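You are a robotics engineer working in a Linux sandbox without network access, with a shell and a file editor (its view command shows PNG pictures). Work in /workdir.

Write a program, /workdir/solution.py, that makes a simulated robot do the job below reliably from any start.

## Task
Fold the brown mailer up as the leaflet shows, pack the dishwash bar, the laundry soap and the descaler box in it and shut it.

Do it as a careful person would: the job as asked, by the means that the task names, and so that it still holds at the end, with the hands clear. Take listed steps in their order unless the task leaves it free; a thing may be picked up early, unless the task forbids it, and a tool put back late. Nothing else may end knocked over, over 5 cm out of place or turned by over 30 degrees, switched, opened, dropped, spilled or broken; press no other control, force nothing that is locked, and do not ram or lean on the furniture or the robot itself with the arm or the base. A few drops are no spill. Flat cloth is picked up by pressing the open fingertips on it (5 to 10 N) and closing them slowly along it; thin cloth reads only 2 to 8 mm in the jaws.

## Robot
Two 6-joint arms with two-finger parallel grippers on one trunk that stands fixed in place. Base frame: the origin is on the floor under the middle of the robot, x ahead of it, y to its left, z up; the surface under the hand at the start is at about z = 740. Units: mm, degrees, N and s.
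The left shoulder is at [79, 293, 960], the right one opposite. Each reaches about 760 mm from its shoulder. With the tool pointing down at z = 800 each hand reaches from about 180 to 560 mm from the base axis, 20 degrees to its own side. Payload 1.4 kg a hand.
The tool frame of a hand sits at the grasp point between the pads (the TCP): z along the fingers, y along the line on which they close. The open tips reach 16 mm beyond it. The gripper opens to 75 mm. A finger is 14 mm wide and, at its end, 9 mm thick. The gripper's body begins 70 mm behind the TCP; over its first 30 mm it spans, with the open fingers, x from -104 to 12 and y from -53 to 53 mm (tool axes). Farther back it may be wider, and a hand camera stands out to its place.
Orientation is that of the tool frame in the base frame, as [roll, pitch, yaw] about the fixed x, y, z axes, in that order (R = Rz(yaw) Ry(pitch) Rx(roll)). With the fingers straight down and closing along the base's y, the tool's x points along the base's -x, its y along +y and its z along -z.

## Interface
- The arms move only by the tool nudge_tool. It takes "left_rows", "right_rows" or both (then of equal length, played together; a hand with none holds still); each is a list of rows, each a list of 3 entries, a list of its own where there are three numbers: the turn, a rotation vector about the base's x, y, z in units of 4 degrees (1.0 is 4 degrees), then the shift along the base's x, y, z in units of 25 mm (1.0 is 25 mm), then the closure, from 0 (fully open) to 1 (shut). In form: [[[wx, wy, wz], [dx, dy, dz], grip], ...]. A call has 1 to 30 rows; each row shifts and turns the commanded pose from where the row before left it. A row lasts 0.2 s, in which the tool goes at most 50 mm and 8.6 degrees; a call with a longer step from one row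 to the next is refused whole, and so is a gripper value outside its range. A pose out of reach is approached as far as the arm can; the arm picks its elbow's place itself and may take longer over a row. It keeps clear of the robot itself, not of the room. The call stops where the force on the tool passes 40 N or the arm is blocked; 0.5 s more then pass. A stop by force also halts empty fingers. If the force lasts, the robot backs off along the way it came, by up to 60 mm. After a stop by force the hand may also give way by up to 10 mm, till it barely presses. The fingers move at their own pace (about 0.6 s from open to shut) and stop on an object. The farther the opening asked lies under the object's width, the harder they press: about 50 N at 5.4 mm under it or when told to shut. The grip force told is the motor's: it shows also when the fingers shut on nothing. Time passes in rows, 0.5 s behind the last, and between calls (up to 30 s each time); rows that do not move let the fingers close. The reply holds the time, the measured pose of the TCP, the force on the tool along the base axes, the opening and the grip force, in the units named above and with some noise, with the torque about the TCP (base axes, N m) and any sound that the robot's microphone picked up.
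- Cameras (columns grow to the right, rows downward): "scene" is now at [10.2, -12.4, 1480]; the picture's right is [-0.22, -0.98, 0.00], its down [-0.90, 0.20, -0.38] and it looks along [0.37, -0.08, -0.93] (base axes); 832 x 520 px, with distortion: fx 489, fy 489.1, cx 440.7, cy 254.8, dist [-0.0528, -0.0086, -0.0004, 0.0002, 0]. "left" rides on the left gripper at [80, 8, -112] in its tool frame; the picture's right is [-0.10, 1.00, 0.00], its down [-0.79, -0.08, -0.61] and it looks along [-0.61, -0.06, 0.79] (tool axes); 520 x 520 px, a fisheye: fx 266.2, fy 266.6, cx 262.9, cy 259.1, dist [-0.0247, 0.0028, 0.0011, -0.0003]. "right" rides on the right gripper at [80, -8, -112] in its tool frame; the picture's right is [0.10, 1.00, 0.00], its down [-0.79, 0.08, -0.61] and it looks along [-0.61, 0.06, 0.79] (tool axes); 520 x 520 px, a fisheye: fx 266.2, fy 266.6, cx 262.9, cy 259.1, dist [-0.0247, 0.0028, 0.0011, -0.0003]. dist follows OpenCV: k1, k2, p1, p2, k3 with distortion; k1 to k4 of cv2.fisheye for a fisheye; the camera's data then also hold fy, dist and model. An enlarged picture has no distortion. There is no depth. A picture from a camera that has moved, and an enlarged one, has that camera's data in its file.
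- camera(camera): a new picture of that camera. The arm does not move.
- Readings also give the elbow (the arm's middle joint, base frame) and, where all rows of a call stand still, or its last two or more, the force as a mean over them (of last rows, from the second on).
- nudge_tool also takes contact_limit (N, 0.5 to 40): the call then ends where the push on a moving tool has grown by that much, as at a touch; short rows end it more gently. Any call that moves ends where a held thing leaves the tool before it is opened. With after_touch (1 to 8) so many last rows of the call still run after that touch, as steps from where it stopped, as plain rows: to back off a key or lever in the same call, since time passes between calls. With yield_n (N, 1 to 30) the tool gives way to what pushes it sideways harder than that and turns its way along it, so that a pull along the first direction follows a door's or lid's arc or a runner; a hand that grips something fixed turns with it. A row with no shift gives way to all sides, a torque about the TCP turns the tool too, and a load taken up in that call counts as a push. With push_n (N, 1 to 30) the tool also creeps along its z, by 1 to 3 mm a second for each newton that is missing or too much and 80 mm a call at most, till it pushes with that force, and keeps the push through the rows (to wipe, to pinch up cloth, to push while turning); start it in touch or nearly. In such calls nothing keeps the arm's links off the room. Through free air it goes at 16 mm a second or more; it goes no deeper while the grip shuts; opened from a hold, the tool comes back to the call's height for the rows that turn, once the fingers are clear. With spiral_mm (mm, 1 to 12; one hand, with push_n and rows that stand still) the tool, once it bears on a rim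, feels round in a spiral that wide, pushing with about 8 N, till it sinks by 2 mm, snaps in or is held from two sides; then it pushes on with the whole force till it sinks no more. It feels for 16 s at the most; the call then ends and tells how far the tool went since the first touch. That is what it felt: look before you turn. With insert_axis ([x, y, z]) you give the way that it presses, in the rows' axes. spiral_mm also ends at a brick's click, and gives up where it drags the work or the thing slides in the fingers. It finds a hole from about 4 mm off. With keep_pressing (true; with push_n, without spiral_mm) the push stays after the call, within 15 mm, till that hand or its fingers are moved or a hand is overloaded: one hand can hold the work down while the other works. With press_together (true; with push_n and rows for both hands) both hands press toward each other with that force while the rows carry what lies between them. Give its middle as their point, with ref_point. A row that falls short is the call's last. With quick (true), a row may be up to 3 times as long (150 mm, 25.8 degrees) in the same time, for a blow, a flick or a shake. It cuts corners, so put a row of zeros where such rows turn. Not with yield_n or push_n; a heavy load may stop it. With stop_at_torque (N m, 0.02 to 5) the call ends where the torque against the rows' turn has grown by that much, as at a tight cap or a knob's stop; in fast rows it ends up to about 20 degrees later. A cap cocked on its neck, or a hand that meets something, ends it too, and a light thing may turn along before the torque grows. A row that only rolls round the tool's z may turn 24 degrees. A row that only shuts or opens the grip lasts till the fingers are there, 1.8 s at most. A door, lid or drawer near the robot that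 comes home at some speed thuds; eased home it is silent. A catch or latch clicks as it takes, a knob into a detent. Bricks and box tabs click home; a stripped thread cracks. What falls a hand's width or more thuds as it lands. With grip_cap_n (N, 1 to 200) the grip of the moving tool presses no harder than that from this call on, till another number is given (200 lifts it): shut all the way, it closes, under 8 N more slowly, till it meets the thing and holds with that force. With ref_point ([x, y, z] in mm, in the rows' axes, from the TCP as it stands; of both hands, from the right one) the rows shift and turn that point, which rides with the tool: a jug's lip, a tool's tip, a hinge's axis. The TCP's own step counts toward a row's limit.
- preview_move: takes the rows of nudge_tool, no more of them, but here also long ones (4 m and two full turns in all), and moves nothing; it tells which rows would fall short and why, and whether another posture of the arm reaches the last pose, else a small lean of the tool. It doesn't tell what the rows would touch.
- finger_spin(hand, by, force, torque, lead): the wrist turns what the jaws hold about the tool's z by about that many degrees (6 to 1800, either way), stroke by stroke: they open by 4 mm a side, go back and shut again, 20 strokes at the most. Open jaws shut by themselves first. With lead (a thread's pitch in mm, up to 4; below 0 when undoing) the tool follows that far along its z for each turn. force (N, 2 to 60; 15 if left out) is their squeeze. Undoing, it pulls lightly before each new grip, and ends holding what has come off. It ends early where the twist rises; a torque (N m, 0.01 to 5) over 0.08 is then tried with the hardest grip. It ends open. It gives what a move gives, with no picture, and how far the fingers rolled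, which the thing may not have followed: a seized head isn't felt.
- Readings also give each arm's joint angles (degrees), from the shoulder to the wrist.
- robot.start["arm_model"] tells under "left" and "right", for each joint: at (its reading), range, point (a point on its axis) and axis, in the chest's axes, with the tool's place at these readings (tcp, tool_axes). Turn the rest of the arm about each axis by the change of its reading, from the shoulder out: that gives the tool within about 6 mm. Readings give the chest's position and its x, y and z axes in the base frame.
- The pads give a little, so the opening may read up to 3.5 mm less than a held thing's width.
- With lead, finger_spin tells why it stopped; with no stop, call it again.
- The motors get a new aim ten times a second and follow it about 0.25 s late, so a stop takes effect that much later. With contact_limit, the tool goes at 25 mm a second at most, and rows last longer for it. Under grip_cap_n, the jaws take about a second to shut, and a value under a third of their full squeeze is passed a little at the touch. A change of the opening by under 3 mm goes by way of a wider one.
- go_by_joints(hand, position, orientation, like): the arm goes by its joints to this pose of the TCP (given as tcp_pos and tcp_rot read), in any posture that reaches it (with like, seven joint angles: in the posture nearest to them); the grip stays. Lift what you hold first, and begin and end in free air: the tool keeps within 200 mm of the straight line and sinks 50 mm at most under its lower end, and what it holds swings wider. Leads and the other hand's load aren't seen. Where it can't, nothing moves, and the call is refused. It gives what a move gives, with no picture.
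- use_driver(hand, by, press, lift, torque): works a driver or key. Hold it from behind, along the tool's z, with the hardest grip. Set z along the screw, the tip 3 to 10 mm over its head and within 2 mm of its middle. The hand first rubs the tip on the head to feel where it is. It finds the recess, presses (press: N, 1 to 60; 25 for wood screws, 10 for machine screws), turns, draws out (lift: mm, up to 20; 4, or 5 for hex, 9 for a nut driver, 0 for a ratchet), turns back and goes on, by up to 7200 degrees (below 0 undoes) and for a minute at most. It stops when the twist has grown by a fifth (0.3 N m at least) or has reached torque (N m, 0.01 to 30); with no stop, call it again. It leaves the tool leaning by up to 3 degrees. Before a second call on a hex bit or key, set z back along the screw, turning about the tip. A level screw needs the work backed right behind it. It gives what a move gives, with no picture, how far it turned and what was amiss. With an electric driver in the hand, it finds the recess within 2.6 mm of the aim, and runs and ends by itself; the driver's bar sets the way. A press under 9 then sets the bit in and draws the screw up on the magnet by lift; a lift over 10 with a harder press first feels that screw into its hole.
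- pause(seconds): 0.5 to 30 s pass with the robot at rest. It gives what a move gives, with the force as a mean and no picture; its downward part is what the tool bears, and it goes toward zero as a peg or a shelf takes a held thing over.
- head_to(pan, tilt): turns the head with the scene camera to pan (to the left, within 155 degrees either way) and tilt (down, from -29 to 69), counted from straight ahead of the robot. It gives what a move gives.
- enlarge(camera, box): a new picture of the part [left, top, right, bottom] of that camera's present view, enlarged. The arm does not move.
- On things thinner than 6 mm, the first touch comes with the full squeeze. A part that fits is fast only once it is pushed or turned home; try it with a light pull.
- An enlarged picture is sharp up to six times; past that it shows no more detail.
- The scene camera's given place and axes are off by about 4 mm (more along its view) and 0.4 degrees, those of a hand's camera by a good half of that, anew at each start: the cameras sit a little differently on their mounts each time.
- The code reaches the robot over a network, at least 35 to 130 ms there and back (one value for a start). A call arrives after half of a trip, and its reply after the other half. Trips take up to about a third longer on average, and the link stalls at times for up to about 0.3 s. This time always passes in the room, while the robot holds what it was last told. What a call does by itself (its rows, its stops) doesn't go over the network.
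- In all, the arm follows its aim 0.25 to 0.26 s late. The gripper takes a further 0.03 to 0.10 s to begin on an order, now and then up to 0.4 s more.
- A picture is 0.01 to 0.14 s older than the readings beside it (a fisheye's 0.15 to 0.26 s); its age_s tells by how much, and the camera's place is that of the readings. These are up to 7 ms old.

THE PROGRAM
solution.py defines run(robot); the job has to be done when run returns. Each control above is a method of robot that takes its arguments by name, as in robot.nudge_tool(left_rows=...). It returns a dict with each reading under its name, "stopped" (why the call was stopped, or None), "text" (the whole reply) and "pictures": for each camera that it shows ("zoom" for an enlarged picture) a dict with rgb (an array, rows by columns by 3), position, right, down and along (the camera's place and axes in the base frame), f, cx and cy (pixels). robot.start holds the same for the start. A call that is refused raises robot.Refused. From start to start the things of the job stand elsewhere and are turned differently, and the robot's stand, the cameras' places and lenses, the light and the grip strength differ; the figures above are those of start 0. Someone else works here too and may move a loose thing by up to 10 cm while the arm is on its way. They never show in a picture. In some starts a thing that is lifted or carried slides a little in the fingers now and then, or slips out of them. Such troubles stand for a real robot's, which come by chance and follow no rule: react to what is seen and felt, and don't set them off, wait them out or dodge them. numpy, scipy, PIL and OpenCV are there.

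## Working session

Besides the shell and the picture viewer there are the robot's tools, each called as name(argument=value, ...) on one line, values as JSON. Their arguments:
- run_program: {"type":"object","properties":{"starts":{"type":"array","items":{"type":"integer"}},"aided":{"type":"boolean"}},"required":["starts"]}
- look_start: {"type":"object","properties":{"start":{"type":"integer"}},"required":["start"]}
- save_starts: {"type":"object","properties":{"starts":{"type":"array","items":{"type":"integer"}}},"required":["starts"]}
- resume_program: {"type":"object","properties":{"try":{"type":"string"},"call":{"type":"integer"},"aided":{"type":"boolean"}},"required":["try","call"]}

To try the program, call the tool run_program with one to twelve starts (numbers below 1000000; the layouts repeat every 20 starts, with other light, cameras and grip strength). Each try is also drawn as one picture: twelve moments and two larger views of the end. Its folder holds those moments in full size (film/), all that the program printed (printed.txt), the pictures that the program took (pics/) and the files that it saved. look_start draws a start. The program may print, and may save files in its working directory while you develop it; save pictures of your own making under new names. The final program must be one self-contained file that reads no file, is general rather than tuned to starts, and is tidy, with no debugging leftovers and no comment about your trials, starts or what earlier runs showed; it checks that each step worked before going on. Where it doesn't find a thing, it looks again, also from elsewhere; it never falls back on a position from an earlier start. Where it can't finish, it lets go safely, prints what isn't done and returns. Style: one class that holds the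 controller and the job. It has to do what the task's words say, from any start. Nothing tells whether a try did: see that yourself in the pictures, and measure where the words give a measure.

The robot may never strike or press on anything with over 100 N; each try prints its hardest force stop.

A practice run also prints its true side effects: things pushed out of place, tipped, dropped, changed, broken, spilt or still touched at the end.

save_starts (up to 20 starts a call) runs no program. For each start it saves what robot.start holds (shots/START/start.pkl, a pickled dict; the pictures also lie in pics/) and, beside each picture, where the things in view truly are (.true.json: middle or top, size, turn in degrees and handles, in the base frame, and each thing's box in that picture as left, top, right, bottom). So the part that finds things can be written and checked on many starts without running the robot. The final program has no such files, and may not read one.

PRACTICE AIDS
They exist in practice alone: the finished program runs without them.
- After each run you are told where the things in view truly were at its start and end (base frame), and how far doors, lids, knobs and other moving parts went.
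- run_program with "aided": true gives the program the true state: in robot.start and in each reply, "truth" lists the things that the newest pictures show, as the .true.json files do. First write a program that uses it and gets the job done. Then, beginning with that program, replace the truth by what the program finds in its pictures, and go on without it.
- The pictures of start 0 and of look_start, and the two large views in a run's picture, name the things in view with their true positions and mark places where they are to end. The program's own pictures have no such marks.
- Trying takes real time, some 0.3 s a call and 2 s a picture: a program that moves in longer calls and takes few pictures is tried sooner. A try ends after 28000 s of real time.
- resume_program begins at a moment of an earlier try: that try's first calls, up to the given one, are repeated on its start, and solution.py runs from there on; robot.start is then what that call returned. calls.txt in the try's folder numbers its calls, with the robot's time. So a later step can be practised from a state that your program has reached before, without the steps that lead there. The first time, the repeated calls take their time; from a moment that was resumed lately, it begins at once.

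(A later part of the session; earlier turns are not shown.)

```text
truly, parts that move: brown mailer front wall turns from 90 (shut) to 0 (open) degrees: 0 at the start, 0 to 149.1 on the way, 87.3 at the end; brown mailer right front ear turns from 90 (shut) to 0 (open) degrees: -0 at the start, -36.6 to 156.9 on the way, 89.6 at the end; brown mailer right outer wall turns from 90 (shut) to 0 (open) degrees: 0 at the start, 0 to 90.5 on the way, 89.6 at the end; brown mailer left inner wall turns from 90 (shut) to 0 (open) degrees: 0 at the start, 0 to 111.7 on the way, 94.9 at the end; brown mailer left wall top turns from 90 (shut) to 0 (open) degrees: 0 at the start, 0 to 99.7 on the way, 84.5 at the end; brown mailer right wall top turns from 90 (shut) to 0 (open) degrees: 0 at the start, -0.5 to 99.3 on the way, 84.1 at the end; brown mailer left front ear turns from 90 (shut) to 0 (open) degrees: -0 at the start, -36.6 to 152.3 on the way, 89.6 at the end; brown mailer left outer wall turns from 90 (shut) to 0 (open) degrees: 0 at the start, 0 to 90.4 on the way, 89.6 at the end
The mailer is folded, packed and shut.

start 8015: the program ran to its end; ended at 837 s after 565 calls; force stops 2, the hardest at 65 N; side effects: none; picture: runs/136_start8015/film.png
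truly, at the start (base frame, mm): brown mailer middle [320.0, -86.0, 741.0], turned -60.0 degrees; dishwash bar middle [274.0, 273.0, 752.0], turned -105.0 degrees; brown mailer inside top [323.0, -84.0, 743.0], turned -60.0 degrees; laundry soap middle [357.0, 256.0, 752.0], turned -102.0 degrees; descaler box middle [440.0, 239.0, 752.0], turned -98.0 degrees; brown mailer front wall middle [235.0, -134.0, 741.0], turned to 0.0 degrees (shut 90.0, open 0.0); brown mailer left outer wall middle [251.0, 36.0, 741.0], turned to 0.0 degrees (shut 90.0, open 0.0); brown mailer left front ear middle [169.0, -16.0, 741.0], turned to -0.0 degrees (shut 90.0, open 0.0); brown mailer left wall top middle [234.0, 67.0, 741.0], turned to 0.0 degrees (shut 90.0, open 0.0); brown mailer back wall middle [405.0, -37.0, 741.0], turned to -0.0 degrees (shut 90.0, open 0.0); picking tray middle [357.0, 256.0, 745.0], turned -102.0 degrees; brown mailer left inner wall middle [217.0, 96.0, 741.0], turned to 0.0 degrees (shut 90.0, open 0.0); brown mailer left back ear middle [337.0, 79.0, 741.0], turned to 0.0 degrees (shut 90.0, open 0.0); brown mailer right outer wall middle [389.0, -207.0, 741.0], turned to 0.0 degrees (shut 90.0, open 0.0); brown mailer right front ear middle [302.0, -251.0, 741.0], turned to -0.0 degrees (shut 90.0, open 0.0); brown mailer left lid wing middle [431.0, 116.0, 741.0], turned to 0.0 degrees (shut 90.0, open 0.0)
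truly, at the end (base frame, mm): brown mailer middle [342.0, -90.0, 741.0], turned -108.0 degrees; dishwash bar middle [318.0, -148.0, 751.0], turned 163.0 degrees; brown mailer inside top [345.0, -91.0, 743.0], turned -108.0 degrees; laundry soap middle [341.0, -101.0, 751.0], turned 163.0 degrees; descaler box middle [361.0, -36.0, 751.0], turned 162.0 degrees; shelf divider middle [310.0, 447.0, 775.0], turned 0.0 degrees; shelf divider middle [360.0, 447.0, 775.0], turned 0.0 degrees; bath cleaner card middle [246.0, 624.0, 778.0], turned -90.0 degrees; shelf divider middle [410.0, 447.0, 775.0], turned 0.0 degrees; divider holder middle [410.0, 447.0, 750.0], turned -90.0 degrees; shelf divider middle [460.0, 447.0, 775.0], turned 0.0 degrees; shelf divider middle [510.0, 447.0, 775.0], turned 0.0 degrees; brown mailer right wall top middle [309.0, -190.0, 804.0], turned to 91.4 degrees (shut 90.0, open 0.0); picking tray middle [356.0, 256.0, 745.0], turned -102.0 degrees; brown mailer right outer wall middle [308.0, -193.0, 773.0], turned to 89.5 degrees (shut 90.0, open 0.0); brown mailer right lid wing middle [316.0, -183.0, 778.0], turned to 89.8 degrees (shut 90.0, open 0.0)
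truly, parts that move: brown mailer front wall turns from 90 (shut) to 0 (open) degrees: 0 at the start, 0 to 147.5 on the way, 88 at the end; brown mailer left outer wall turns from 90 (shut) to 0 (open) degrees: 0 at the start, 0 to 90.5 on the way, 89.6 at the end; brown mailer left front ear turns from 90 (shut) to 0 (open) degrees: -0 at the start, -29.5 to 152.8 on the way, 89.6 at the end; brown mailer left wall top turns from 90 (shut) to 0 (open) degrees: 0 at the start, 0 to 99.3 on the way, 92.2 at the end; brown mailer back wall turns from 90 (shut) to 0 (open) degrees: -0 at the start, -0.1 to 144.7 on the way, 86.6 at the end; brown mailer left inner wall turns from 90 (shut) to 0 (open) degrees: 0 at the start, 0 to 112.1 on the way, 87.1 at the end; brown mailer left back ear turns from 90 (shut) to 0 (open) degrees: 0 at the start, -19.3 to 158.1 on the way, 89.6 at the end; brown mailer right outer wall turns from 90 (shut) to 0 (open) degrees: 0 at the start, 0 to 90.5 on the way, 89.5 at the end
The mailer is folded, packed and shut.

start 9016: the program ran to its end; ended at 859 s after 583 calls; force stops 5, the hardest at 60 N; side effects: none; picture: runs/136_start9016/film.png
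truly, at the start (base frame, mm): brown mailer middle [271.0, -28.0, 741.0], turned -122.0 degrees; dishwash bar middle [453.0, 269.0, 752.0], turned 83.0 degrees; brown mailer inside top [274.0, -30.0, 743.0], turned -122.0 degrees; laundry soap middle [368.0, 275.0, 752.0], turned 86.0 degrees; descaler box middle [283.0, 280.0, 752.0], turned 90.0 degrees; brown mailer front wall middle [188.0, 24.0, 741.0], turned to 0.0 degrees (shut 90.0, open 0.0); brown mailer back wall middle [354.0, -81.0, 741.0], turned to -0.0 degrees (shut 90.0, open 0.0); brown mailer left outer wall middle [345.0, 90.0, 741.0], turned to 0.0 degrees (shut 90.0, open 0.0); brown mailer right outer wall middle [196.0, -147.0, 741.0], turned to 0.0 degrees (shut 90.0, open 0.0); brown mailer left front ear middle [260.0, 137.0, 741.0], turned to -0.0 degrees (shut 90.0, open 0.0); brown mailer left back ear middle [424.0, 34.0, 741.0], turned to 0.0 degrees (shut 90.0, open 0.0); brown mailer left wall top middle [364.0, 120.0, 741.0], turned to 0.0 degrees (shut 90.0, open 0.0); brown mailer right back ear middle [281.0, -194.0, 741.0], turned to 0.0 degrees (shut 90.0, open 0.0); brown mailer right wall top middle [177.0, -176.0, 741.0], turned to 0.0 degrees (shut 90.0, open 0.0); picking tray middle [368.0, 275.0, 745.0], turned 86.0 degrees; brown mailer lid middle [435.0, -132.0, 741.0], turned to 0.0 degrees (shut 90.0, open 0.0)
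truly, at the end (base frame, mm): brown mailer middle [349.0, -95.0, 741.0], turned -114.0 degrees; dishwash bar middle [324.0, -150.0, 751.0], turned -24.0 degrees; brown mailer inside top [352.0, -97.0, 743.0], turned -114.0 degrees; laundry soap middle [342.0, -104.0, 751.0], turned -23.0 degrees; descaler box middle [372.0, -41.0, 751.0], turned -23.0 degrees; shelf divider middle [260.0, 447.0, 775.0], turned 0.0 degrees; shelf divider middle [310.0, 447.0, 775.0], turned 0.0 degrees; shelf divider middle [360.0, 447.0, 775.0], turned 0.0 degrees; shelf divider middle [410.0, 447.0, 775.0], turned 0.0 degrees; divider holder middle [360.0, 447.0, 750.0], turned -90.0 degrees; shelf divider middle [460.0, 447.0, 775.0], turned 0.0 degrees; picking tray middle [368.0, 275.0, 745.0], turned 86.0 degrees; brown mailer right wall top middle [306.0, -192.0, 805.0], turned to 89.6 degrees (shut 90.0, open 0.0); brown mailer right outer wall middle [304.0, -195.0, 773.0], turned to 89.5 degrees (shut 90.0, open 0.0); brown mailer right inner wall middle [307.0, -188.0, 774.0], turned to 89.8 degrees (shut 90.0, open 0.0); brown mailer right lid wing middle [315.0, -185.0, 778.0], turned to 93.1 degrees (shut 90.0, open 0.0)
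truly, parts that move: brown mailer front wall turns from 90 (shut) to 0 (open) degrees: 0 at the start, 0 to 146.2 on the way, 86.4 at the end; brown mailer back wall turns from 90 (shut) to 0 (open) degrees: -0 at the start, -0.1 to 144.2 on the way, 85.4 at the end; brown mailer left outer wall turns from 90 (shut) to 0 (open) degrees: 0 at the start, 0 to 90.4 on the way, 89.5 at the end; brown mailer right outer wall turns from 90 (shut) to 0 (open) degrees: 0 at the start, 0 to 90.4 on the way, 89.5 at the end; brown mailer left front ear turns from 90 (shut) to 0 (open) degrees: -0 at the start, -27 to 167.4 on the way, 89.6 at the end; brown mailer left back ear turns from 90 (shut) to 0 (open) degrees: 0 at the start, -17.8 to 153.8 on the way, 89.5 at the end; brown mailer left wall top turns from 90 (shut) to 0 (open) degrees: 0 at the start, 0 to 99.1 on the way, 91.6 at the end; brown mailer right back ear turns from 90 (shut) to 0 (open) degrees: 0 at the start, -17.8 to 156.3 on the way, 89.5 at the end
The mailer is folded, packed and shut.

start 10019: the program ran to its end; ended at 553 s after 389 calls; force stops 2, the hardest at 40 N; side effects: none; picture: runs/136_start10019/film.png
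truly, at the start (base frame, mm): brown mailer middle [432.0, -200.0, 741.0], turned -97.0 degrees; dishwash bar middle [481.0, 129.0, 752.0], turned -93.0 degrees; brown mailer inside top [436.0, -201.0, 743.0], turned -97.0 degrees; laundry soap middle [566.0, 129.0, 752.0], turned -90.0 degrees; descaler box middle [651.0, 130.0, 752.0], turned -86.0 degrees; bath cleaner card middle [346.0, 474.0, 778.0], turned -90.0 degrees; floor wash card middle [346.0, 586.0, 778.0], turned -90.0 degrees; brown mailer front wall middle [335.0, -188.0, 741.0], turned to 0.0 degrees (shut 90.0, open 0.0); brown mailer left front ear middle [353.0, -54.0, 741.0], turned to -0.0 degrees (shut 90.0, open 0.0); shelf divider middle [410.0, 297.0, 775.0], turned 0.0 degrees; brown mailer right front ear middle [320.0, -322.0, 741.0], turned to -0.0 degrees (shut 90.0, open 0.0); shelf divider middle [460.0, 297.0, 775.0], turned 0.0 degrees; card holder middle [345.0, 642.0, 750.0], turned -90.0 degrees; brown mailer left outer wall middle [450.0, -61.0, 741.0], turned to 0.0 degrees (shut 90.0, open 0.0); toilet gel card middle [346.0, 698.0, 778.0], turned -90.0 degrees; brown mailer left wall top middle [454.0, -27.0, 741.0], turned to 0.0 degrees (shut 90.0, open 0.0)
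truly, at the end (base frame, mm): brown mailer middle [352.0, -206.0, 742.0], turned -102.0 degrees; dishwash bar middle [481.0, 129.0, 752.0], turned -93.0 degrees; brown mailer inside top [356.0, -207.0, 743.0], turned -102.0 degrees; laundry soap middle [566.0, 129.0, 752.0], turned -90.0 degrees; descaler box middle [651.0, 130.0, 752.0], turned -86.0 degrees; bath cleaner card middle [346.0, 474.0, 778.0], turned -90.0 degrees; floor wash card middle [346.0, 586.0, 778.0], turned -90.0 degrees; brown mailer right inner wall middle [307.0, -411.0, 742.0], turned to -0.1 degrees (shut 90.0, open 0.0); brown mailer right wall top middle [314.0, -377.0, 742.0], turned to -0.1 degrees (shut 90.0, open 0.0); brown mailer right front ear middle [244.0, -320.0, 769.0], turned to -16.2 degrees (shut 90.0, open 0.0); brown mailer right outer wall middle [322.0, -343.0, 742.0], turned to 0.1 degrees (shut 90.0, open 0.0); brown mailer right back ear middle [408.0, -357.0, 764.0], turned to -5.5 degrees (shut 90.0, open 0.0); card holder middle [345.0, 642.0, 750.0], turned -90.0 degrees; shelf divider middle [410.0, 297.0, 775.0], turned 0.0 degrees; toilet gel card middle [346.0, 698.0, 778.0], turned -90.0 degrees; shelf divider middle [460.0, 297.0, 775.0], turned 0.0 degrees
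truly, parts that move: brown mailer front wall turns from 90 (shut) to 0 (open) degrees: 0 at the start, -4.7 to 148.8 on the way, 77.3 at the end; brown mailer left front ear turns from 90 (shut) to 0 (open) degrees: -0 at the start, -35.4 to 153.5 on the way, 89.9 at the end; brown mailer right front ear turns from 90 (shut) to 0 (open) degrees: -0 at the start, -35.4 to -0 on the way, -16.2 at the end; brown mailer left outer wall turns from 90 (shut) to 0 (open) degrees: 0 at the start, -0.1 to 7.5 on the way, 0 at the end; brown mailer left wall top turns from 90 (shut) to 0 (open) degrees: 0 at the start, 0 to 1.3 on the way, 1 at the end; brown mailer right inner wall turns from 90 (shut) to 0 (open) degrees: 0 at the start, -0.1 to 0 on the way, -0.1 at the end; brown mailer right wall top turns from 90 (shut) to 0 (open) degrees: 0 at the start, -0.1 to 0 on the way, -0.1 at the end; brown mailer right outer wall turns from 90 (shut) to 0 (open) degrees: 0 at the start, 0 to 0.6 on the way, 0.1 at the end
Stopped because the right hand was stopped on its way. Not done: fold in the right front ear, fold in the right back ear, fold up the right wall, roll and lock the right wall, fold up the left wall, roll and lock the left wall, pack the products, raise the lid, fold the tuck, shut the lid.

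start 11006: the program ran to its end; ended at 856 s after 553 calls; force stops 0; side effects: none; picture: runs/136_start11006/film.png
truly, at the start (base frame, mm): brown mailer middle [282.0, -136.0, 741.0], turned -116.0 degrees; dishwash bar middle [269.0, 276.0, 752.0], turned -108.0 degrees; brown mailer inside top [286.0, -137.0, 743.0], turned -116.0 degrees; laundry soap middle [352.0, 254.0, 752.0], turned -105.0 degrees; descaler box middle [434.0, 232.0, 752.0], turned -101.0 degrees; brown mailer front wall middle [194.0, -93.0, 741.0], turned to 0.0 degrees (shut 90.0, open 0.0); brown mailer left front ear middle [253.0, 28.0, 741.0], turned to -0.0 degrees (shut 90.0, open 0.0); brown mailer left outer wall middle [343.0, -9.0, 741.0], turned to 0.0 degrees (shut 90.0, open 0.0); brown mailer left wall top middle [358.0, 22.0, 741.0], turned to 0.0 degrees (shut 90.0, open 0.0); picking tray middle [352.0, 254.0, 745.0], turned -105.0 degrees; brown mailer left inner wall middle [373.0, 53.0, 741.0], turned to 0.0 degrees (shut 90.0, open 0.0); brown mailer left back ear middle [428.0, -56.0, 741.0], turned to 0.0 degrees (shut 90.0, open 0.0); brown mailer back wall middle [370.0, -178.0, 741.0], turned to -0.0 degrees (shut 90.0, open 0.0); brown mailer right front ear middle [136.0, -215.0, 741.0], turned to -0.0 degrees (shut 90.0, open 0.0); brown mailer right outer wall middle [221.0, -262.0, 741.0], turned to 0.0 degrees (shut 90.0, open 0.0); brown mailer right wall top middle [206.0, -293.0, 741.0], turned to 0.0 degrees (shut 90.0, open 0.0)
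truly, at the end (base frame, mm): brown mailer middle [322.0, -89.0, 741.0], turned -111.0 degrees; dishwash bar middle [299.0, -143.0, 751.0], turned 160.0 degrees; brown mailer inside top [326.0, -91.0, 743.0], turned -111.0 degrees; laundry soap middle [318.0, -100.0, 751.0], turned 160.0 degrees; descaler box middle [344.0, -36.0, 751.0], turned 159.0 degrees; shelf divider middle [260.0, 447.0, 775.0], turned 0.0 degrees; shelf divider middle [310.0, 447.0, 775.0], turned 0.0 degrees; shelf divider middle [360.0, 447.0, 775.0], turned 0.0 degrees; shelf divider middle [410.0, 447.0, 775.0], turned 0.0 degrees; divider holder middle [360.0, 447.0, 750.0], turned -90.0 degrees; shelf divider middle [460.0, 447.0, 775.0], turned 0.0 degrees; brown mailer right wall top middle [284.0, -187.0, 804.0], turned to 91.3 degrees (shut 90.0, open 0.0); picking tray middle [352.0, 254.0, 745.0], turned -105.0 degrees; brown mailer right outer wall middle [283.0, -190.0, 773.0], turned to 89.5 degrees (shut 90.0, open 0.0); brown mailer right lid wing middle [293.0, -182.0, 778.0], turned to 89.9 degrees (shut 90.0, open 0.0); brown mailer right inner wall middle [286.0, -184.0, 773.0], turned to 88.0 degrees (shut 90.0, open 0.0)
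truly, parts that move: brown mailer front wall turns from 90 (shut) to 0 (open) degrees: 0 at the start, 0 to 146 on the way, 87.6 at the end; brown mailer left front ear turns from 90 (shut) to 0 (open) degrees: -0 at the start, -26.6 to 152.6 on the way, 89.6 at the end; brown mailer left outer wall turns from 90 (shut) to 0 (open) degrees: 0 at the start, 0 to 90.4 on the way, 89.5 at the end; brown mailer left wall top turns from 90 (shut) to 0 (open) degrees: 0 at the start, 0 to 99.3 on the way, 92 at the end; brown mailer left inner wall turns from 90 (shut) to 0 (open) degrees: 0 at the start, 0 to 111.3 on the way, 87.4 at the end; brown mailer left back ear turns from 90 (shut) to 0 (open) degrees: 0 at the start, -19.1 to 152.4 on the way, 89.6 at the end; brown mailer back wall turns from 90 (shut) to 0 (open) degrees: -0 at the start, -0.1 to 144.8 on the way, 84.9 at the end; brown mailer right front ear turns from 90 (shut) to 0 (open) degrees: -0 at the start, -26.6 to 159.1 on the way, 89.6 at the end
The mailer is folded, packed and shut.
```

```bash
cd /workdir && ls runs | tail -15 && cat runs/136_start5009/printed.txt | tail -30 && tail -25 runs/136_start5009/calls.txt && wc -l src/*.py
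```

```text
135_start125
135_start126
135_start127
135_start128
135_start129
136_start10019
136_start11006
136_start2001
136_start3004
136_start4005
136_start5009
136_start6010
136_start7012
136_start8015
136_start9016
Stopped because the left hand was stopped on its way. Not done: fold up the back wall, start the front wall, fold up the front wall, fold in the left front ear, fold in the left back ear, fold in the right front ear, fold in the right back ear, fold up the right wall, roll and lock the right wall, fold up the left wall, roll and lock the left wall, pack the products, raise the lid, fold the tuck, shut the lid.
95 141.9 s nudge_tool
96 142.0 s camera
97 143.4 s nudge_tool
98 144.4 s nudge_tool
99 146.0 s nudge_tool
100 147.6 s nudge_tool
101 148.9 s nudge_tool
102 149.0 s camera
103 150.5 s nudge_tool
104 151.3 s nudge_tool
105 152.6 s nudge_tool
106 153.3 s nudge_tool
107 154.2 s nudge_tool
108 155.0 s nudge_tool
109 155.8 s nudge_tool
110 156.6 s nudge_tool
111 157.5 s nudge_tool
112 158.3 s nudge_tool
113 159.1 s nudge_tool
114 160.3 s nudge_tool
115 161.1 s nudge_tool
116 162.4 s nudge_tool
117 163.2 s nudge_tool
118 164.0 s nudge_tool
119 164.9 s nudge_tool
   449 src/a_geom.py
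   405 src/b_ctrl.py
   579 src/c_job.py
   329 src/d_pack.py
    91 src/dev.py
    70 src/e_main.py
  1923 total
```

View /workdir/runs/136_start5009/film.png

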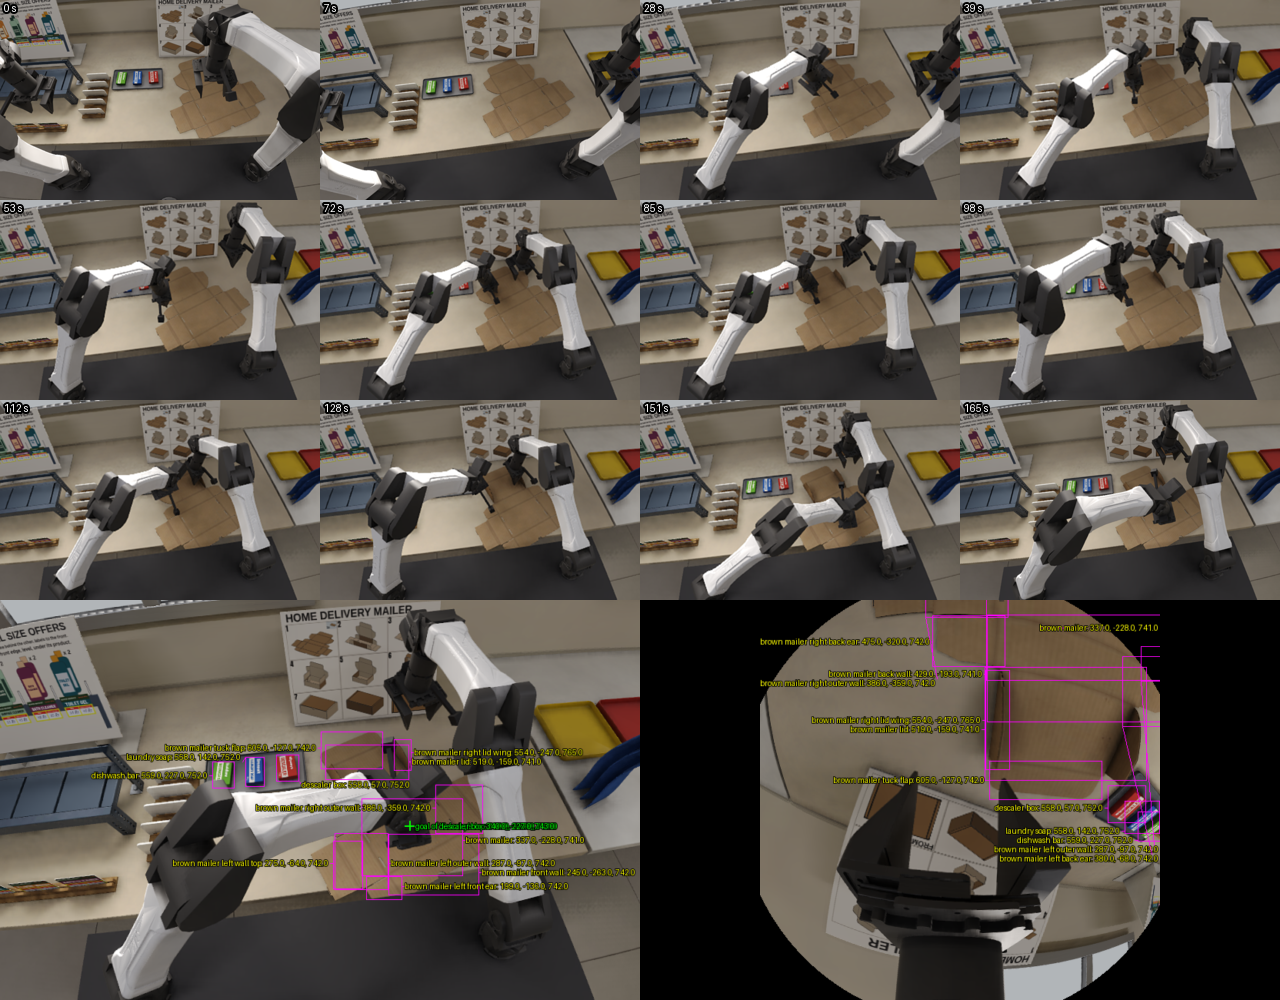

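```bash
cd /workdir && cat src/b_ctrl.py
```

```text
class MailerPacker:
    """Controller and job.

    One Kalman filter holds the joint offsets of both arms, the scene camera's error and the
    mailer's place. Each hand works in the mailer's frame as its own camera saw that last.
    """

    SLOT = {"left": slice(0, 6), "right": slice(6, 12), "scene": slice(12, 18), "mailer": slice(18, 21)}

    def __init__(self, robot):
        self.robot = robot
        self.reading = robot.start
        self.chest = np.array(robot.start["chest position"], float)
        self.state = np.zeros(21)
        self.covariance = np.diag(np.array([2.0] * 12 + [4, 4, 6, 0.4, 0.4, 0.4] + [50, 50, 20])**2)
        self.angles, self.settled = {}, set()
        self.products, self.carried = {}, None
        self.clicks = 0
        self.aim = {hand: self.read_pose(hand) for hand in HANDS}
        self.grip = {hand: 0.0 for hand in HANDS}
        self.frame, self.mount = {}, {}
        self.tip_shift = {hand: np.zeros(3) for hand in HANDS}
        for hand in HANDS:
            view, (axes, place) = as_view(robot.start["pictures"][hand]), self.aim[hand]
            self.mount[hand] = (axes.T @ view["axes"], axes.T @ (view["position"] - place))

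    # Kinematics. A pose is (axes, place); "read" poses are the motors', the others are true.

    def read_pose(self, hand):
        return (Rotation.from_euler("xyz", self.reading[f"{hand}_tcp_rot"], degrees=True).as_matrix(),
                np.array(self.reading[f"{hand}_tcp_pos"], float))

    def forward(self, hand, joints):
        """The tool's pose at these joint angles, and the Jacobian of its tips (per degree)."""
        model = self.robot.start["arm_model"][hand]
        axes, shift, points, directions = np.eye(3), self.chest, [], []
        for index, angle in zip(JOINTS, joints):
            point, axis = np.array(model["point"][index]), model["axis"][index]
            points.append(axes @ point + shift)
            directions.append(axes @ axis)
            rotation = turn(axis, angle - model["at"][index])
            axes, shift = axes @ rotation, shift + axes @ (point - rotation @ point)
        pose = (axes @ np.array(model["tool_axes"]).T, axes @ model["tcp"] + shift)
        lever = pose[1] + pose[0] @ TIP - np.array(points)
        return pose, np.vstack([np.radians(np.cross(directions, lever)).T, np.array(directions).T])

    def inverse(self, hand, pose, margin=0.0, offsets=0.0):
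        """Joint angles for a pose, kept that far inside their ranges, and how far they miss it."""
        low, high = np.array(self.robot.start["arm_model"][hand]["range"], float)[JOINTS].T + offsets
        joints = np.array(self.reading[f"{hand}_joint angles"], float)[JOINTS]
        low[2], joints[2] = 20, max(joints[2], 45)
        weight = np.array([1, 1, 1, 3.5, 3.5, 3.5])
        for _ in range(40):
            (axes, place), jacobian = self.forward(hand, joints)
            miss = weight * np.r_[pose[1] + pose[0] @ TIP - place - axes @ TIP, turn_vector(pose[0] @ axes.T)]
            if np.linalg.norm(miss) < 0.03:
                break
            jacobian = jacobian * weight[:, None]
            for elbow in (1, 1e6):      # an elbow that would go straight is held
                damping = 0.01 * np.diag([1, 1, elbow, 1, 1, 1])
                step = np.linalg.solve(jacobian.T @ jacobian + damping, jacobian.T @ miss)
                if step[2] > 0 or joints[2] > low[2] + margin:
                    break
            joints = joints + step * min(1, 30 / np.abs(step).max())
            joints[5] = (joints[5] + 180) % 360 - 180
            joints[:5] = np.clip(joints, low + margin, high - margin)[:5]
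        return joints, np.linalg.norm(miss) + max(0, abs(joints[5]) - high[5] + margin)

    def offset_pose(self, hand, pose, sense, force=None):
        """A read pose made true (sense 1), or the aim for a true pose and a force on the tips (-1)."""
        joints, _ = self.inverse(hand, pose)
        (axes, place), jacobian = self.forward(hand, joints)
        joints = joints + sense * self.state[self.SLOT[hand]]
        if force is not None:
            joints += np.degrees(np.degrees(jacobian[:3].T @ force) / 1000 / STIFFNESS)
        (new_axes, new_place), _ = self.forward(hand, joints)
        return Rotation.from_matrix(new_axes @ axes.T @ pose[0]).as_matrix(), pose[1] + new_place - place

    def mailer_pose(self):
        x, y, yaw = self.state[self.SLOT["mailer"]]
        return turn(UP, yaw), np.array([x, y, TABLE_Z])

    def to_base(self, hand, tips, axes):
        """The tool's pose in the base frame for its tips' place and axes in the mailer's frame."""
        frame_axes, origin = self.frame.get(hand) or self.mailer_pose()
        return frame_axes @ axes, frame_axes @ (np.asarray(tips, float) - axes @ TIP) + origin

    def where(self, hand, pose=None):
        """The place of the fingertips and the tool's axes in the mailer's frame."""
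        frame_axes, origin = self.frame.get(hand) or self.mailer_pose()
        axes, place = self.offset_pose(hand, pose or self.read_pose(hand), 1)
        return frame_axes.T @ (place + axes @ TIP - origin), frame_axes.T @ axes

    def aimed(self, hand):
        """Where the fingertips would be in the mailer's frame if nothing held them back."""
        return self.where(hand, self.aim[hand])[0]

    def lag(self, hand):
        return self.where(hand)[0] - self.aimed(hand)

    def reaches(self, hand, tips, axes):
        joints, miss = self.inverse(hand, self.to_base(hand, tips, axes), margin=6, offsets=self.state[self.SLOT[hand]])
        return miss < 0.5 and joints[2] - self.state[self.SLOT[hand]][2] > 36

    def from_shoulder(self, hand, tips):
        frame_axes, origin = self.frame.get(hand) or self.mailer_pose()
        return tips - frame_axes.T @ (self.robot.start["arm_model"][hand]["point"][0] + self.chest - origin)

    def lean_for(self, hand, ways, along=None):
        """The least lean, away from the shoulder or along a line, with which a hand reaches all these Ways."""
        outward = self.from_shoulder(hand, np.mean([way[0] for way in ways], 0))
        if along is not None:
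            outward = along * np.sign(along @ outward)
        for degrees in range(0, 55, 5):
            lean = turn(np.cross(outward, UP), degrees)
            if all(self.reaches(hand, way[0], lean @ way[1]) for way in ways):
                return lean
        raise RuntimeError(f"the {hand} hand does not reach its work")

    def leaning(self, hand, places, axes, along=None):
        return self.lean_for(hand, [(place, axes) for place in places], along) @ axes

    # Motion

    def send(self, poses, step=45.0, restarts=4, moving=None, **options):
        """Plays read poses (hand -> list of (axes, place, grip)) as rows; False if that is stopped.

        The way is taken up again where the robot halts only because card has slid out of the jaws,
        or because of a slight jolt: on a hand that is on its way, only once.
        """
        rows, stages, moving = {hand: [] for hand in poses}, [], moving or list(poses)
        for index, stage in enumerate(zip(*poses.values())):
            legs = {}
            for hand, (axes, place, grip) in zip(poses, stage):
                legs[hand] = (turn_vector(axes @ self.aim[hand][0].T), place - self.aim[hand][1], self.grip[hand], grip)
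                self.aim[hand], self.grip[hand] = (axes, place), grip
            n = max(max(np.linalg.norm(w) / min(8.0, step / 3), np.linalg.norm(d) / step)
                    for w, d, _, _ in legs.values())
            n = max(1, int(np.ceil(n)))
            stages += [index] * n
            for hand, (w, d, old, new) in legs.items():
                rows[hand] += [[(w / 4 / n).tolist(), (d / 25 / n).tolist(), float(old + (new - old) * (k + 1) / n)]
                               for k in range(n)]
        for first in range(0, len(stages), 30):
            self.reading = self.robot.nudge_tool(
                **{f"{hand}_rows": rows[hand][first:first + 30] for hand in rows}, **options)
            self.clicks += self.reading["text"].count("click")
            if self.reading["stopped"]:
                resting = {hand: [(*self.aim[hand], self.grip[hand])] for hand in HANDS if hand not in poses}
                self.aim = {hand: self.read_pose(hand) for hand in HANDS}
                halt = re.search(r"row (\d+) \((\w+) hand\).*(left the tool|at 4\d N)", self.reading["stopped"])
                if not (halt and restarts):
                    return False
                restarts = restarts - 1 if halt[2] not in moving or halt[3] == "left the tool" else 0
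                row = first + int(halt[1]) - 1
                self.grip.update({hand: rows[hand][row][2] for hand in rows})
                ahead = {hand: [(*self.aim[hand], self.grip[hand])] + poses[hand][stages[row]:] for hand in poses}
                stay = {hand: pose * (stages[-1] - stages[row] + 2) for hand, pose in resting.items()}
                return self.send({**ahead, **stay}, min(step, 20), restarts, moving, **options)
            short = [hand for hand in rows if f"{hand} hand out of reach" in self.reading["text"]]
            if short:
                self.aim.update({hand: self.read_pose(hand) for hand in short})
                return False
        return True

    def aim_for(self, hand, way):
        """The read pose that gives a Way. The hand leans if need be, since a stretched arm drops its elbow."""
        push = None if way.force is None else self.mailer_pose()[0] @ way.force
        for degrees in range(0, 31, 2):
            axes = turn(np.cross(self.from_shoulder(hand, way.tips), UP), degrees) @ way.axes
            pose = self.offset_pose(hand, self.to_base(hand, way.tips, axes), -1, push)
            if self.inverse(hand, pose)[0][2] > 30:
                break
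        return pose

    def move(self, paths, step=45.0, **options):
        """Moves hands together along paths of Way points in the mailer's frame, slowly where they end up low."""
        poses = {}
        for hand, path in paths.items():
            poses[hand], grip = [], self.grip[hand]
            for way in (Way(*point) for point in path):
                grip = grip if way.grip is None else way.grip
                poses[hand].append((*self.aim_for(hand, way), grip))
            if way.tips[2] < 65:
                step = min(step, 25)
        return self.send(poses, step, **options)

    def go(self, hand, *path, **options):
        """Moves one hand, and gives the job up if it does not get through."""
        if not self.move({hand: path}, **options):
            raise RuntimeError(f"the {hand} hand was stopped on its way")

    def go_both(self, paths, **options):
        if not self.move(paths, **options):
            raise RuntimeError("the hands were stopped on their way")

    def follow(self, hand, ways, together=1, step=25, near=9.0, counted=(1, 1, 0)):
        """Moves along Ways, so many at a time, and makes up for what the soft joints fall short."""
        extra = np.zeros(3)
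        for first in range(0, len(ways), together):
            part = ways[first:first + together]
            for _ in range(3):
                self.go(hand, *(way._replace(tips=way.tips + extra) for way in part), step=step)
                miss = (part[-1].tips - self.where(hand)[0]) * counted; self.note('follow %s' % miss.round(), hand)
                extra, part = np.clip(extra + 0.6 * miss, -18, 18), part[-1:]
                if np.linalg.norm(miss) < near:
                    break
            if np.linalg.norm(miss) > max(near, 7):
                raise RuntimeError(f"the {hand} hand is held back")

    def press(self, hand, force, seconds=1.0, direction=-UP):
        """Has the robot push with this force for a while, and works out how far its aim has crept."""
        axis = self.mailer_pose()[0] @ direction / np.linalg.norm(direction)
        rows = [[[0, 0, 0], [0, 0, 0], self.grip[hand]]] * round(5 * seconds)
        self.reading = self.robot.nudge_tool(**{f"{hand}_rows": rows}, push_n=force, insert_axis=axis.tolist())
        if self.reading["stopped"]:
            self.aim = {hand: self.read_pose(hand) for hand in HANDS}
            raise RuntimeError(f"the {hand} hand was stopped while it pressed")
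        joints = self.inverse(hand, self.read_pose(hand))[0]
        along = np.linalg.solve(self.forward(hand, joints)[1], np.r_[axis, 0, 0, 0])
        stiffness = along * STIFFNESS * np.radians(1)**2 * 1000
        creep = (force - stiffness @ (self.inverse(hand, self.aim[hand])[0] - joints)) / (stiffness @ along)
        self.aim[hand] = (self.aim[hand][0], self.aim[hand][1] + creep * axis); self.note('press %.1f'%creep, hand)

    def touch_down(self, hand, place, axes, depth=15.0):
        """Lowers the tips onto the surface expected at a place; gives the height at which they rest."""
        pose = self.to_base(hand, place, axes)
        give = (self.offset_pose(hand, pose, 0, UP)[1] - pose[1])[2]
        step = float(np.clip(14 * give, 1.5, 4.0))
        free = self.reading[f"{hand}_contact_force"][2]
        for aim in np.arange(min(2.5, 5 - 2 * step), -depth, -step):
            self.go(hand, (np.asarray(place) + aim * UP, axes), step=12)
            height = self.where(hand)[0][2]
            if height > place[2] + aim + 2.2 or self.reading[f"{hand}_contact_force"][2] > free + 6:
                return height
        return place[2]

    def rise(self, hand, height):
        """Takes a hand straight up into free air, where it is known to stand at its aim."""
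        tips, axes = self.where(hand)
        if tips[2] < height - 5:
            tips[2] = height
            with suppress(RuntimeError):      # a wrist that is near its stop goes up as it is
                axes = self.leaning(hand, [tips], axes)
            self.go(hand, (tips, axes))
        if np.linalg.norm(self.lag(hand)) > 3:
            self.aim[hand] = self.read_pose(hand)

    def travel(self, hand, tips, axes, grip=None, height=110):
        """Takes a hand to a place over the work, turning it the way that its joints can."""
        self.rise(hand, height)
        here, end = self.where(hand)[0], np.array([*tips[:2], max(tips[2], height)])
        high = self.leaning(hand, [end], axes) if tips[2] < height else axes
        first, last = (self.inverse(hand, pose)[0] for pose in (self.read_pose(hand), self.to_base(hand, end, high)))
        frame_axes = (self.frame.get(hand) or self.mailer_pose())[0]
        turned = [(here + f * (end - here), frame_axes.T @ self.forward(hand, first + f * (last - first))[0][0], grip)
                  for f in (0.33, 0.67) if np.abs(last - first).max() > 50]
        self.go(hand, *turned, (end, high, grip), *([(tips, axes)] if tips[2] < height else []))

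    # Sight

    def view_of(self, camera, picture=None):
        """A picture with its camera's true pose, a pivot, and how the filter's state moves it."""
        view = as_view(picture or self.robot.camera(camera=camera)["pictures"][camera])
        if camera == "scene":
            error = self.state[self.SLOT["scene"]]
            view["position"] = view["position"] + error[:3]
            view["axes"] = turn_by(error[3:]) @ view["axes"]
            view["pivot"], view["jacobian"] = view["position"], np.eye(6)
            return view
        mount_axes, mount_place = self.mount[camera]
        axes = view["axes"] @ mount_axes.T
        view["read"] = (axes, view["position"] - axes @ mount_place)
        axes, place = self.offset_pose(camera, view["read"], 1)
        view["tool"] = (axes, place)
        view["axes"], view["position"] = axes @ mount_axes, place + axes @ (mount_place - self.tip_shift[camera])
        view["pivot"] = place + axes @ TIP
        view["jacobian"] = self.forward(camera, self.inverse(camera, view["read"])[0])[1]
        return view

    def enlarged(self, camera, view, points, border):
        """An enlarged view that takes in these points of the base frame."""
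        pixels = project(view, points)
        size = np.array(view["light"].shape[::-1])
        middle = (pixels.min(0) + pixels.max(0)) / 2
        half = size * min(0.5, ((np.ptp(pixels, axis=0) / 2 + border) / size).max())
        middle = np.clip(middle, half, size - half)
        box = [int(v) for v in (*(middle - half), *(middle + half))]
        return self.robot.enlarge(camera=camera, box=box)["pictures"]["zoom"]

    def absorb(self, camera, view, slack, loose=None, others=()):
        """Fits the mailer to a view and updates the filter.

        Slack is how far it may have slid, loose how far creases may have turned, and others
        lists further sets of crease angles that are taken if they fit clearly better.
        """
        pose = self.mailer_pose()
        covariance = self.covariance.copy()
        covariance[self.SLOT["mailer"], self.SLOT["mailer"]] += np.diag([slack, slack, slack / 3])**2
        effect = np.zeros((6, 21))
        effect[:, self.SLOT[camera]] = -view["jacobian"]
        effect[:, self.SLOT["mailer"]] = np.array(
            [[1, 0, 0, 0, 0, 0], [0, 1, 0, 0, 0, 0], [*np.radians(np.cross(UP, view["pivot"] - pose[1])), *UP]]).T
        own = [0.3] * 3 + [0.05] * 3 if camera == "scene" else [1.8] * 3 + [0.35] * 3
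        spread = effect @ covariance @ effect.T + np.diag(own)**2
        loose = {**{name: 2.5 for name, angle in self.angles.items() if angle}, **(loose or {})}
        loose = {name: deviation for name, deviation in loose.items() if name not in self.settled}
        fits = []
        for other in ({}, *others):
            for reaches in ((12, 8, 5, 3, 3, 3), (36, 26, 18, 12, 8, 5, 3, 3)):
                fit = fit_outline(view, pose, {**self.angles, **other}, view["pivot"], spread, loose, reaches)
                fits.append((fit["found"] * fit["share"] * (0.96 if other else 1), fit))
                if fit["share"] > 0.85:
                    break
        best = max(fits, key=lambda scored: scored[0])[1]
        if best["found"] < 35 or best["share"] < 0.5:
            return None
        gain = covariance @ effect.T @ np.linalg.inv(spread)
        self.state = self.state + gain @ best["change"]
        self.covariance = covariance + gain @ (best["spread"] - spread) @ gain.T
        lid, self.angles, self.frame = self.angles.get("lid", 0.0), best["angles"], {}
        if camera == "scene" and not any("lid" in other for other in others):
            self.angles["lid"] = lid      # its far edge may lie before the leaflet's brown drawings
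        if camera != "scene":
            axes, place = self.offset_pose(camera, view["read"], 1)
            rotation = axes @ view["tool"][0].T
            self.frame[camera] = (rotation @ best["pose"][0], rotation @ (best["pose"][1] - view["tool"][1]) + place)
        return best

    def survey(self, span=130, twist=40, loose=None, others=()):
        """Searches the scene camera's picture for the mailer."""
        view = self.view_of("scene")
        axes, origin = search_outline(view, self.mailer_pose(), self.angles, span, twist)
        before = self.state.copy()
        self.state[self.SLOT["mailer"]] = [*origin[:2], np.degrees(np.arctan2(axes[1, 0], axes[0, 0]))]
        fit = self.absorb("scene", view, 15, loose, others)
        if fit is None:
            self.state = before
        return view if fit else None

    def inspect(self, *others):
        """Measures all creases with both hands out of the way; others are states that may have come about."""
        self.park(*HANDS)
        loose = {name: 7.0 for angles in (self.angles, *others) for name, angle in angles.items() if angle}
        view = self.view_of("scene")
        for slack, enough in ((15, 0.7), (5, 0.5)):
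            axes, origin = self.mailer_pose()
            rim = np.vstack([RIMS[name][0] @ a.T + o for angles in ({}, self.angles)
                             for name, (a, o) in panel_frames(angles).items()])
            close = self.view_of("scene", self.enlarged("scene", view, rim @ axes.T + origin, 18))
            fit = self.absorb("scene", close, slack, loose, others)
            if fit and fit["share"] > enough:
                return
            self.survey(loose=loose, others=others)
        raise RuntimeError("the mailer is not seen as it should be")

    def look(self, hand, slack=4.0, loose=None, others=()):
        """Finds the mailer with a hand's camera, if need be with the scene camera's help.

        False if only the scene camera finds it.
        """
        place = self.mailer_pose()[1]
        fit = self.absorb(hand, self.view_of(hand), slack, loose, others)
        if fit is None:
            if not self.survey(loose=loose):
                raise RuntimeError("the mailer is not seen as it should be")
            fit = self.absorb(hand, self.view_of(hand), 10, loose, others)
        if np.linalg.norm(self.mailer_pose()[1] - place) > 15 + 2.5 * slack:
            raise RuntimeError("the mailer has moved")
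        return fit is not None

    def inspect_lid(self):
        """Measures the raised lid from the side, since the scene camera looks along its swing."""
        others = [{"lid": lid, "tuck": tuck}
                  for lid, tuck in ((94, 86), (77, 98), (55, 75), (35, 70), (15, 68), (-5, 68), (-5, 0))]
        for hand in HANDS[::-1]:
            self.park(OTHER[hand])
            s = SIDE[hand]
            self.travel(hand, np.array([200 * s, 40, 225.0]), attitude(90 * s, 35, 90 + 90 * s), 0.0, 225)
            seen = self.look(hand, 60, {"lid": 8, "tuck": 8}, others)
            if seen and self.angles["lid"] > 69:      # a small gap shows only from low down
                self.travel(hand, np.array([185 * s, 0, 115.0]), attitude(90 * s, 15, 90 + 90 * s))
                seen = self.look(hand, 4, {"lid": 6}, others[:2])
            self.park(hand)
            if seen:
                return
        raise RuntimeError("the lid is not seen")

    def find_fingertips(self, hand, view):
        """Measures where the open fingertips are in the hand's camera; False if they don't show."""
        axes, place = view["tool"]
        corners = [place + axes @ (TIP_CORNER + [0, y, 0]) for y in (-38, 38)]
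        close = as_view(self.enlarged(hand, view, corners, 26))
        axes, place = view["read"]
        pixels = [fingertip_pixel(close, place + axes @ (TIP_CORNER + [0, y, 0]), axes[:, 2]) for y in (-38, 38)]
        if any(pixel is None for pixel in pixels):
            return False
        a, b = rays(close, pixels) @ axes
        middle = (a + b) / np.linalg.norm(a + b)
        shift = self.mount[hand][1] + middle * 38 / np.tan(np.arccos(a @ b) / 2) - TIP_CORNER
        if np.linalg.norm(shift) > 12:
            return False
        self.tip_shift[hand] = shift
        return True
```

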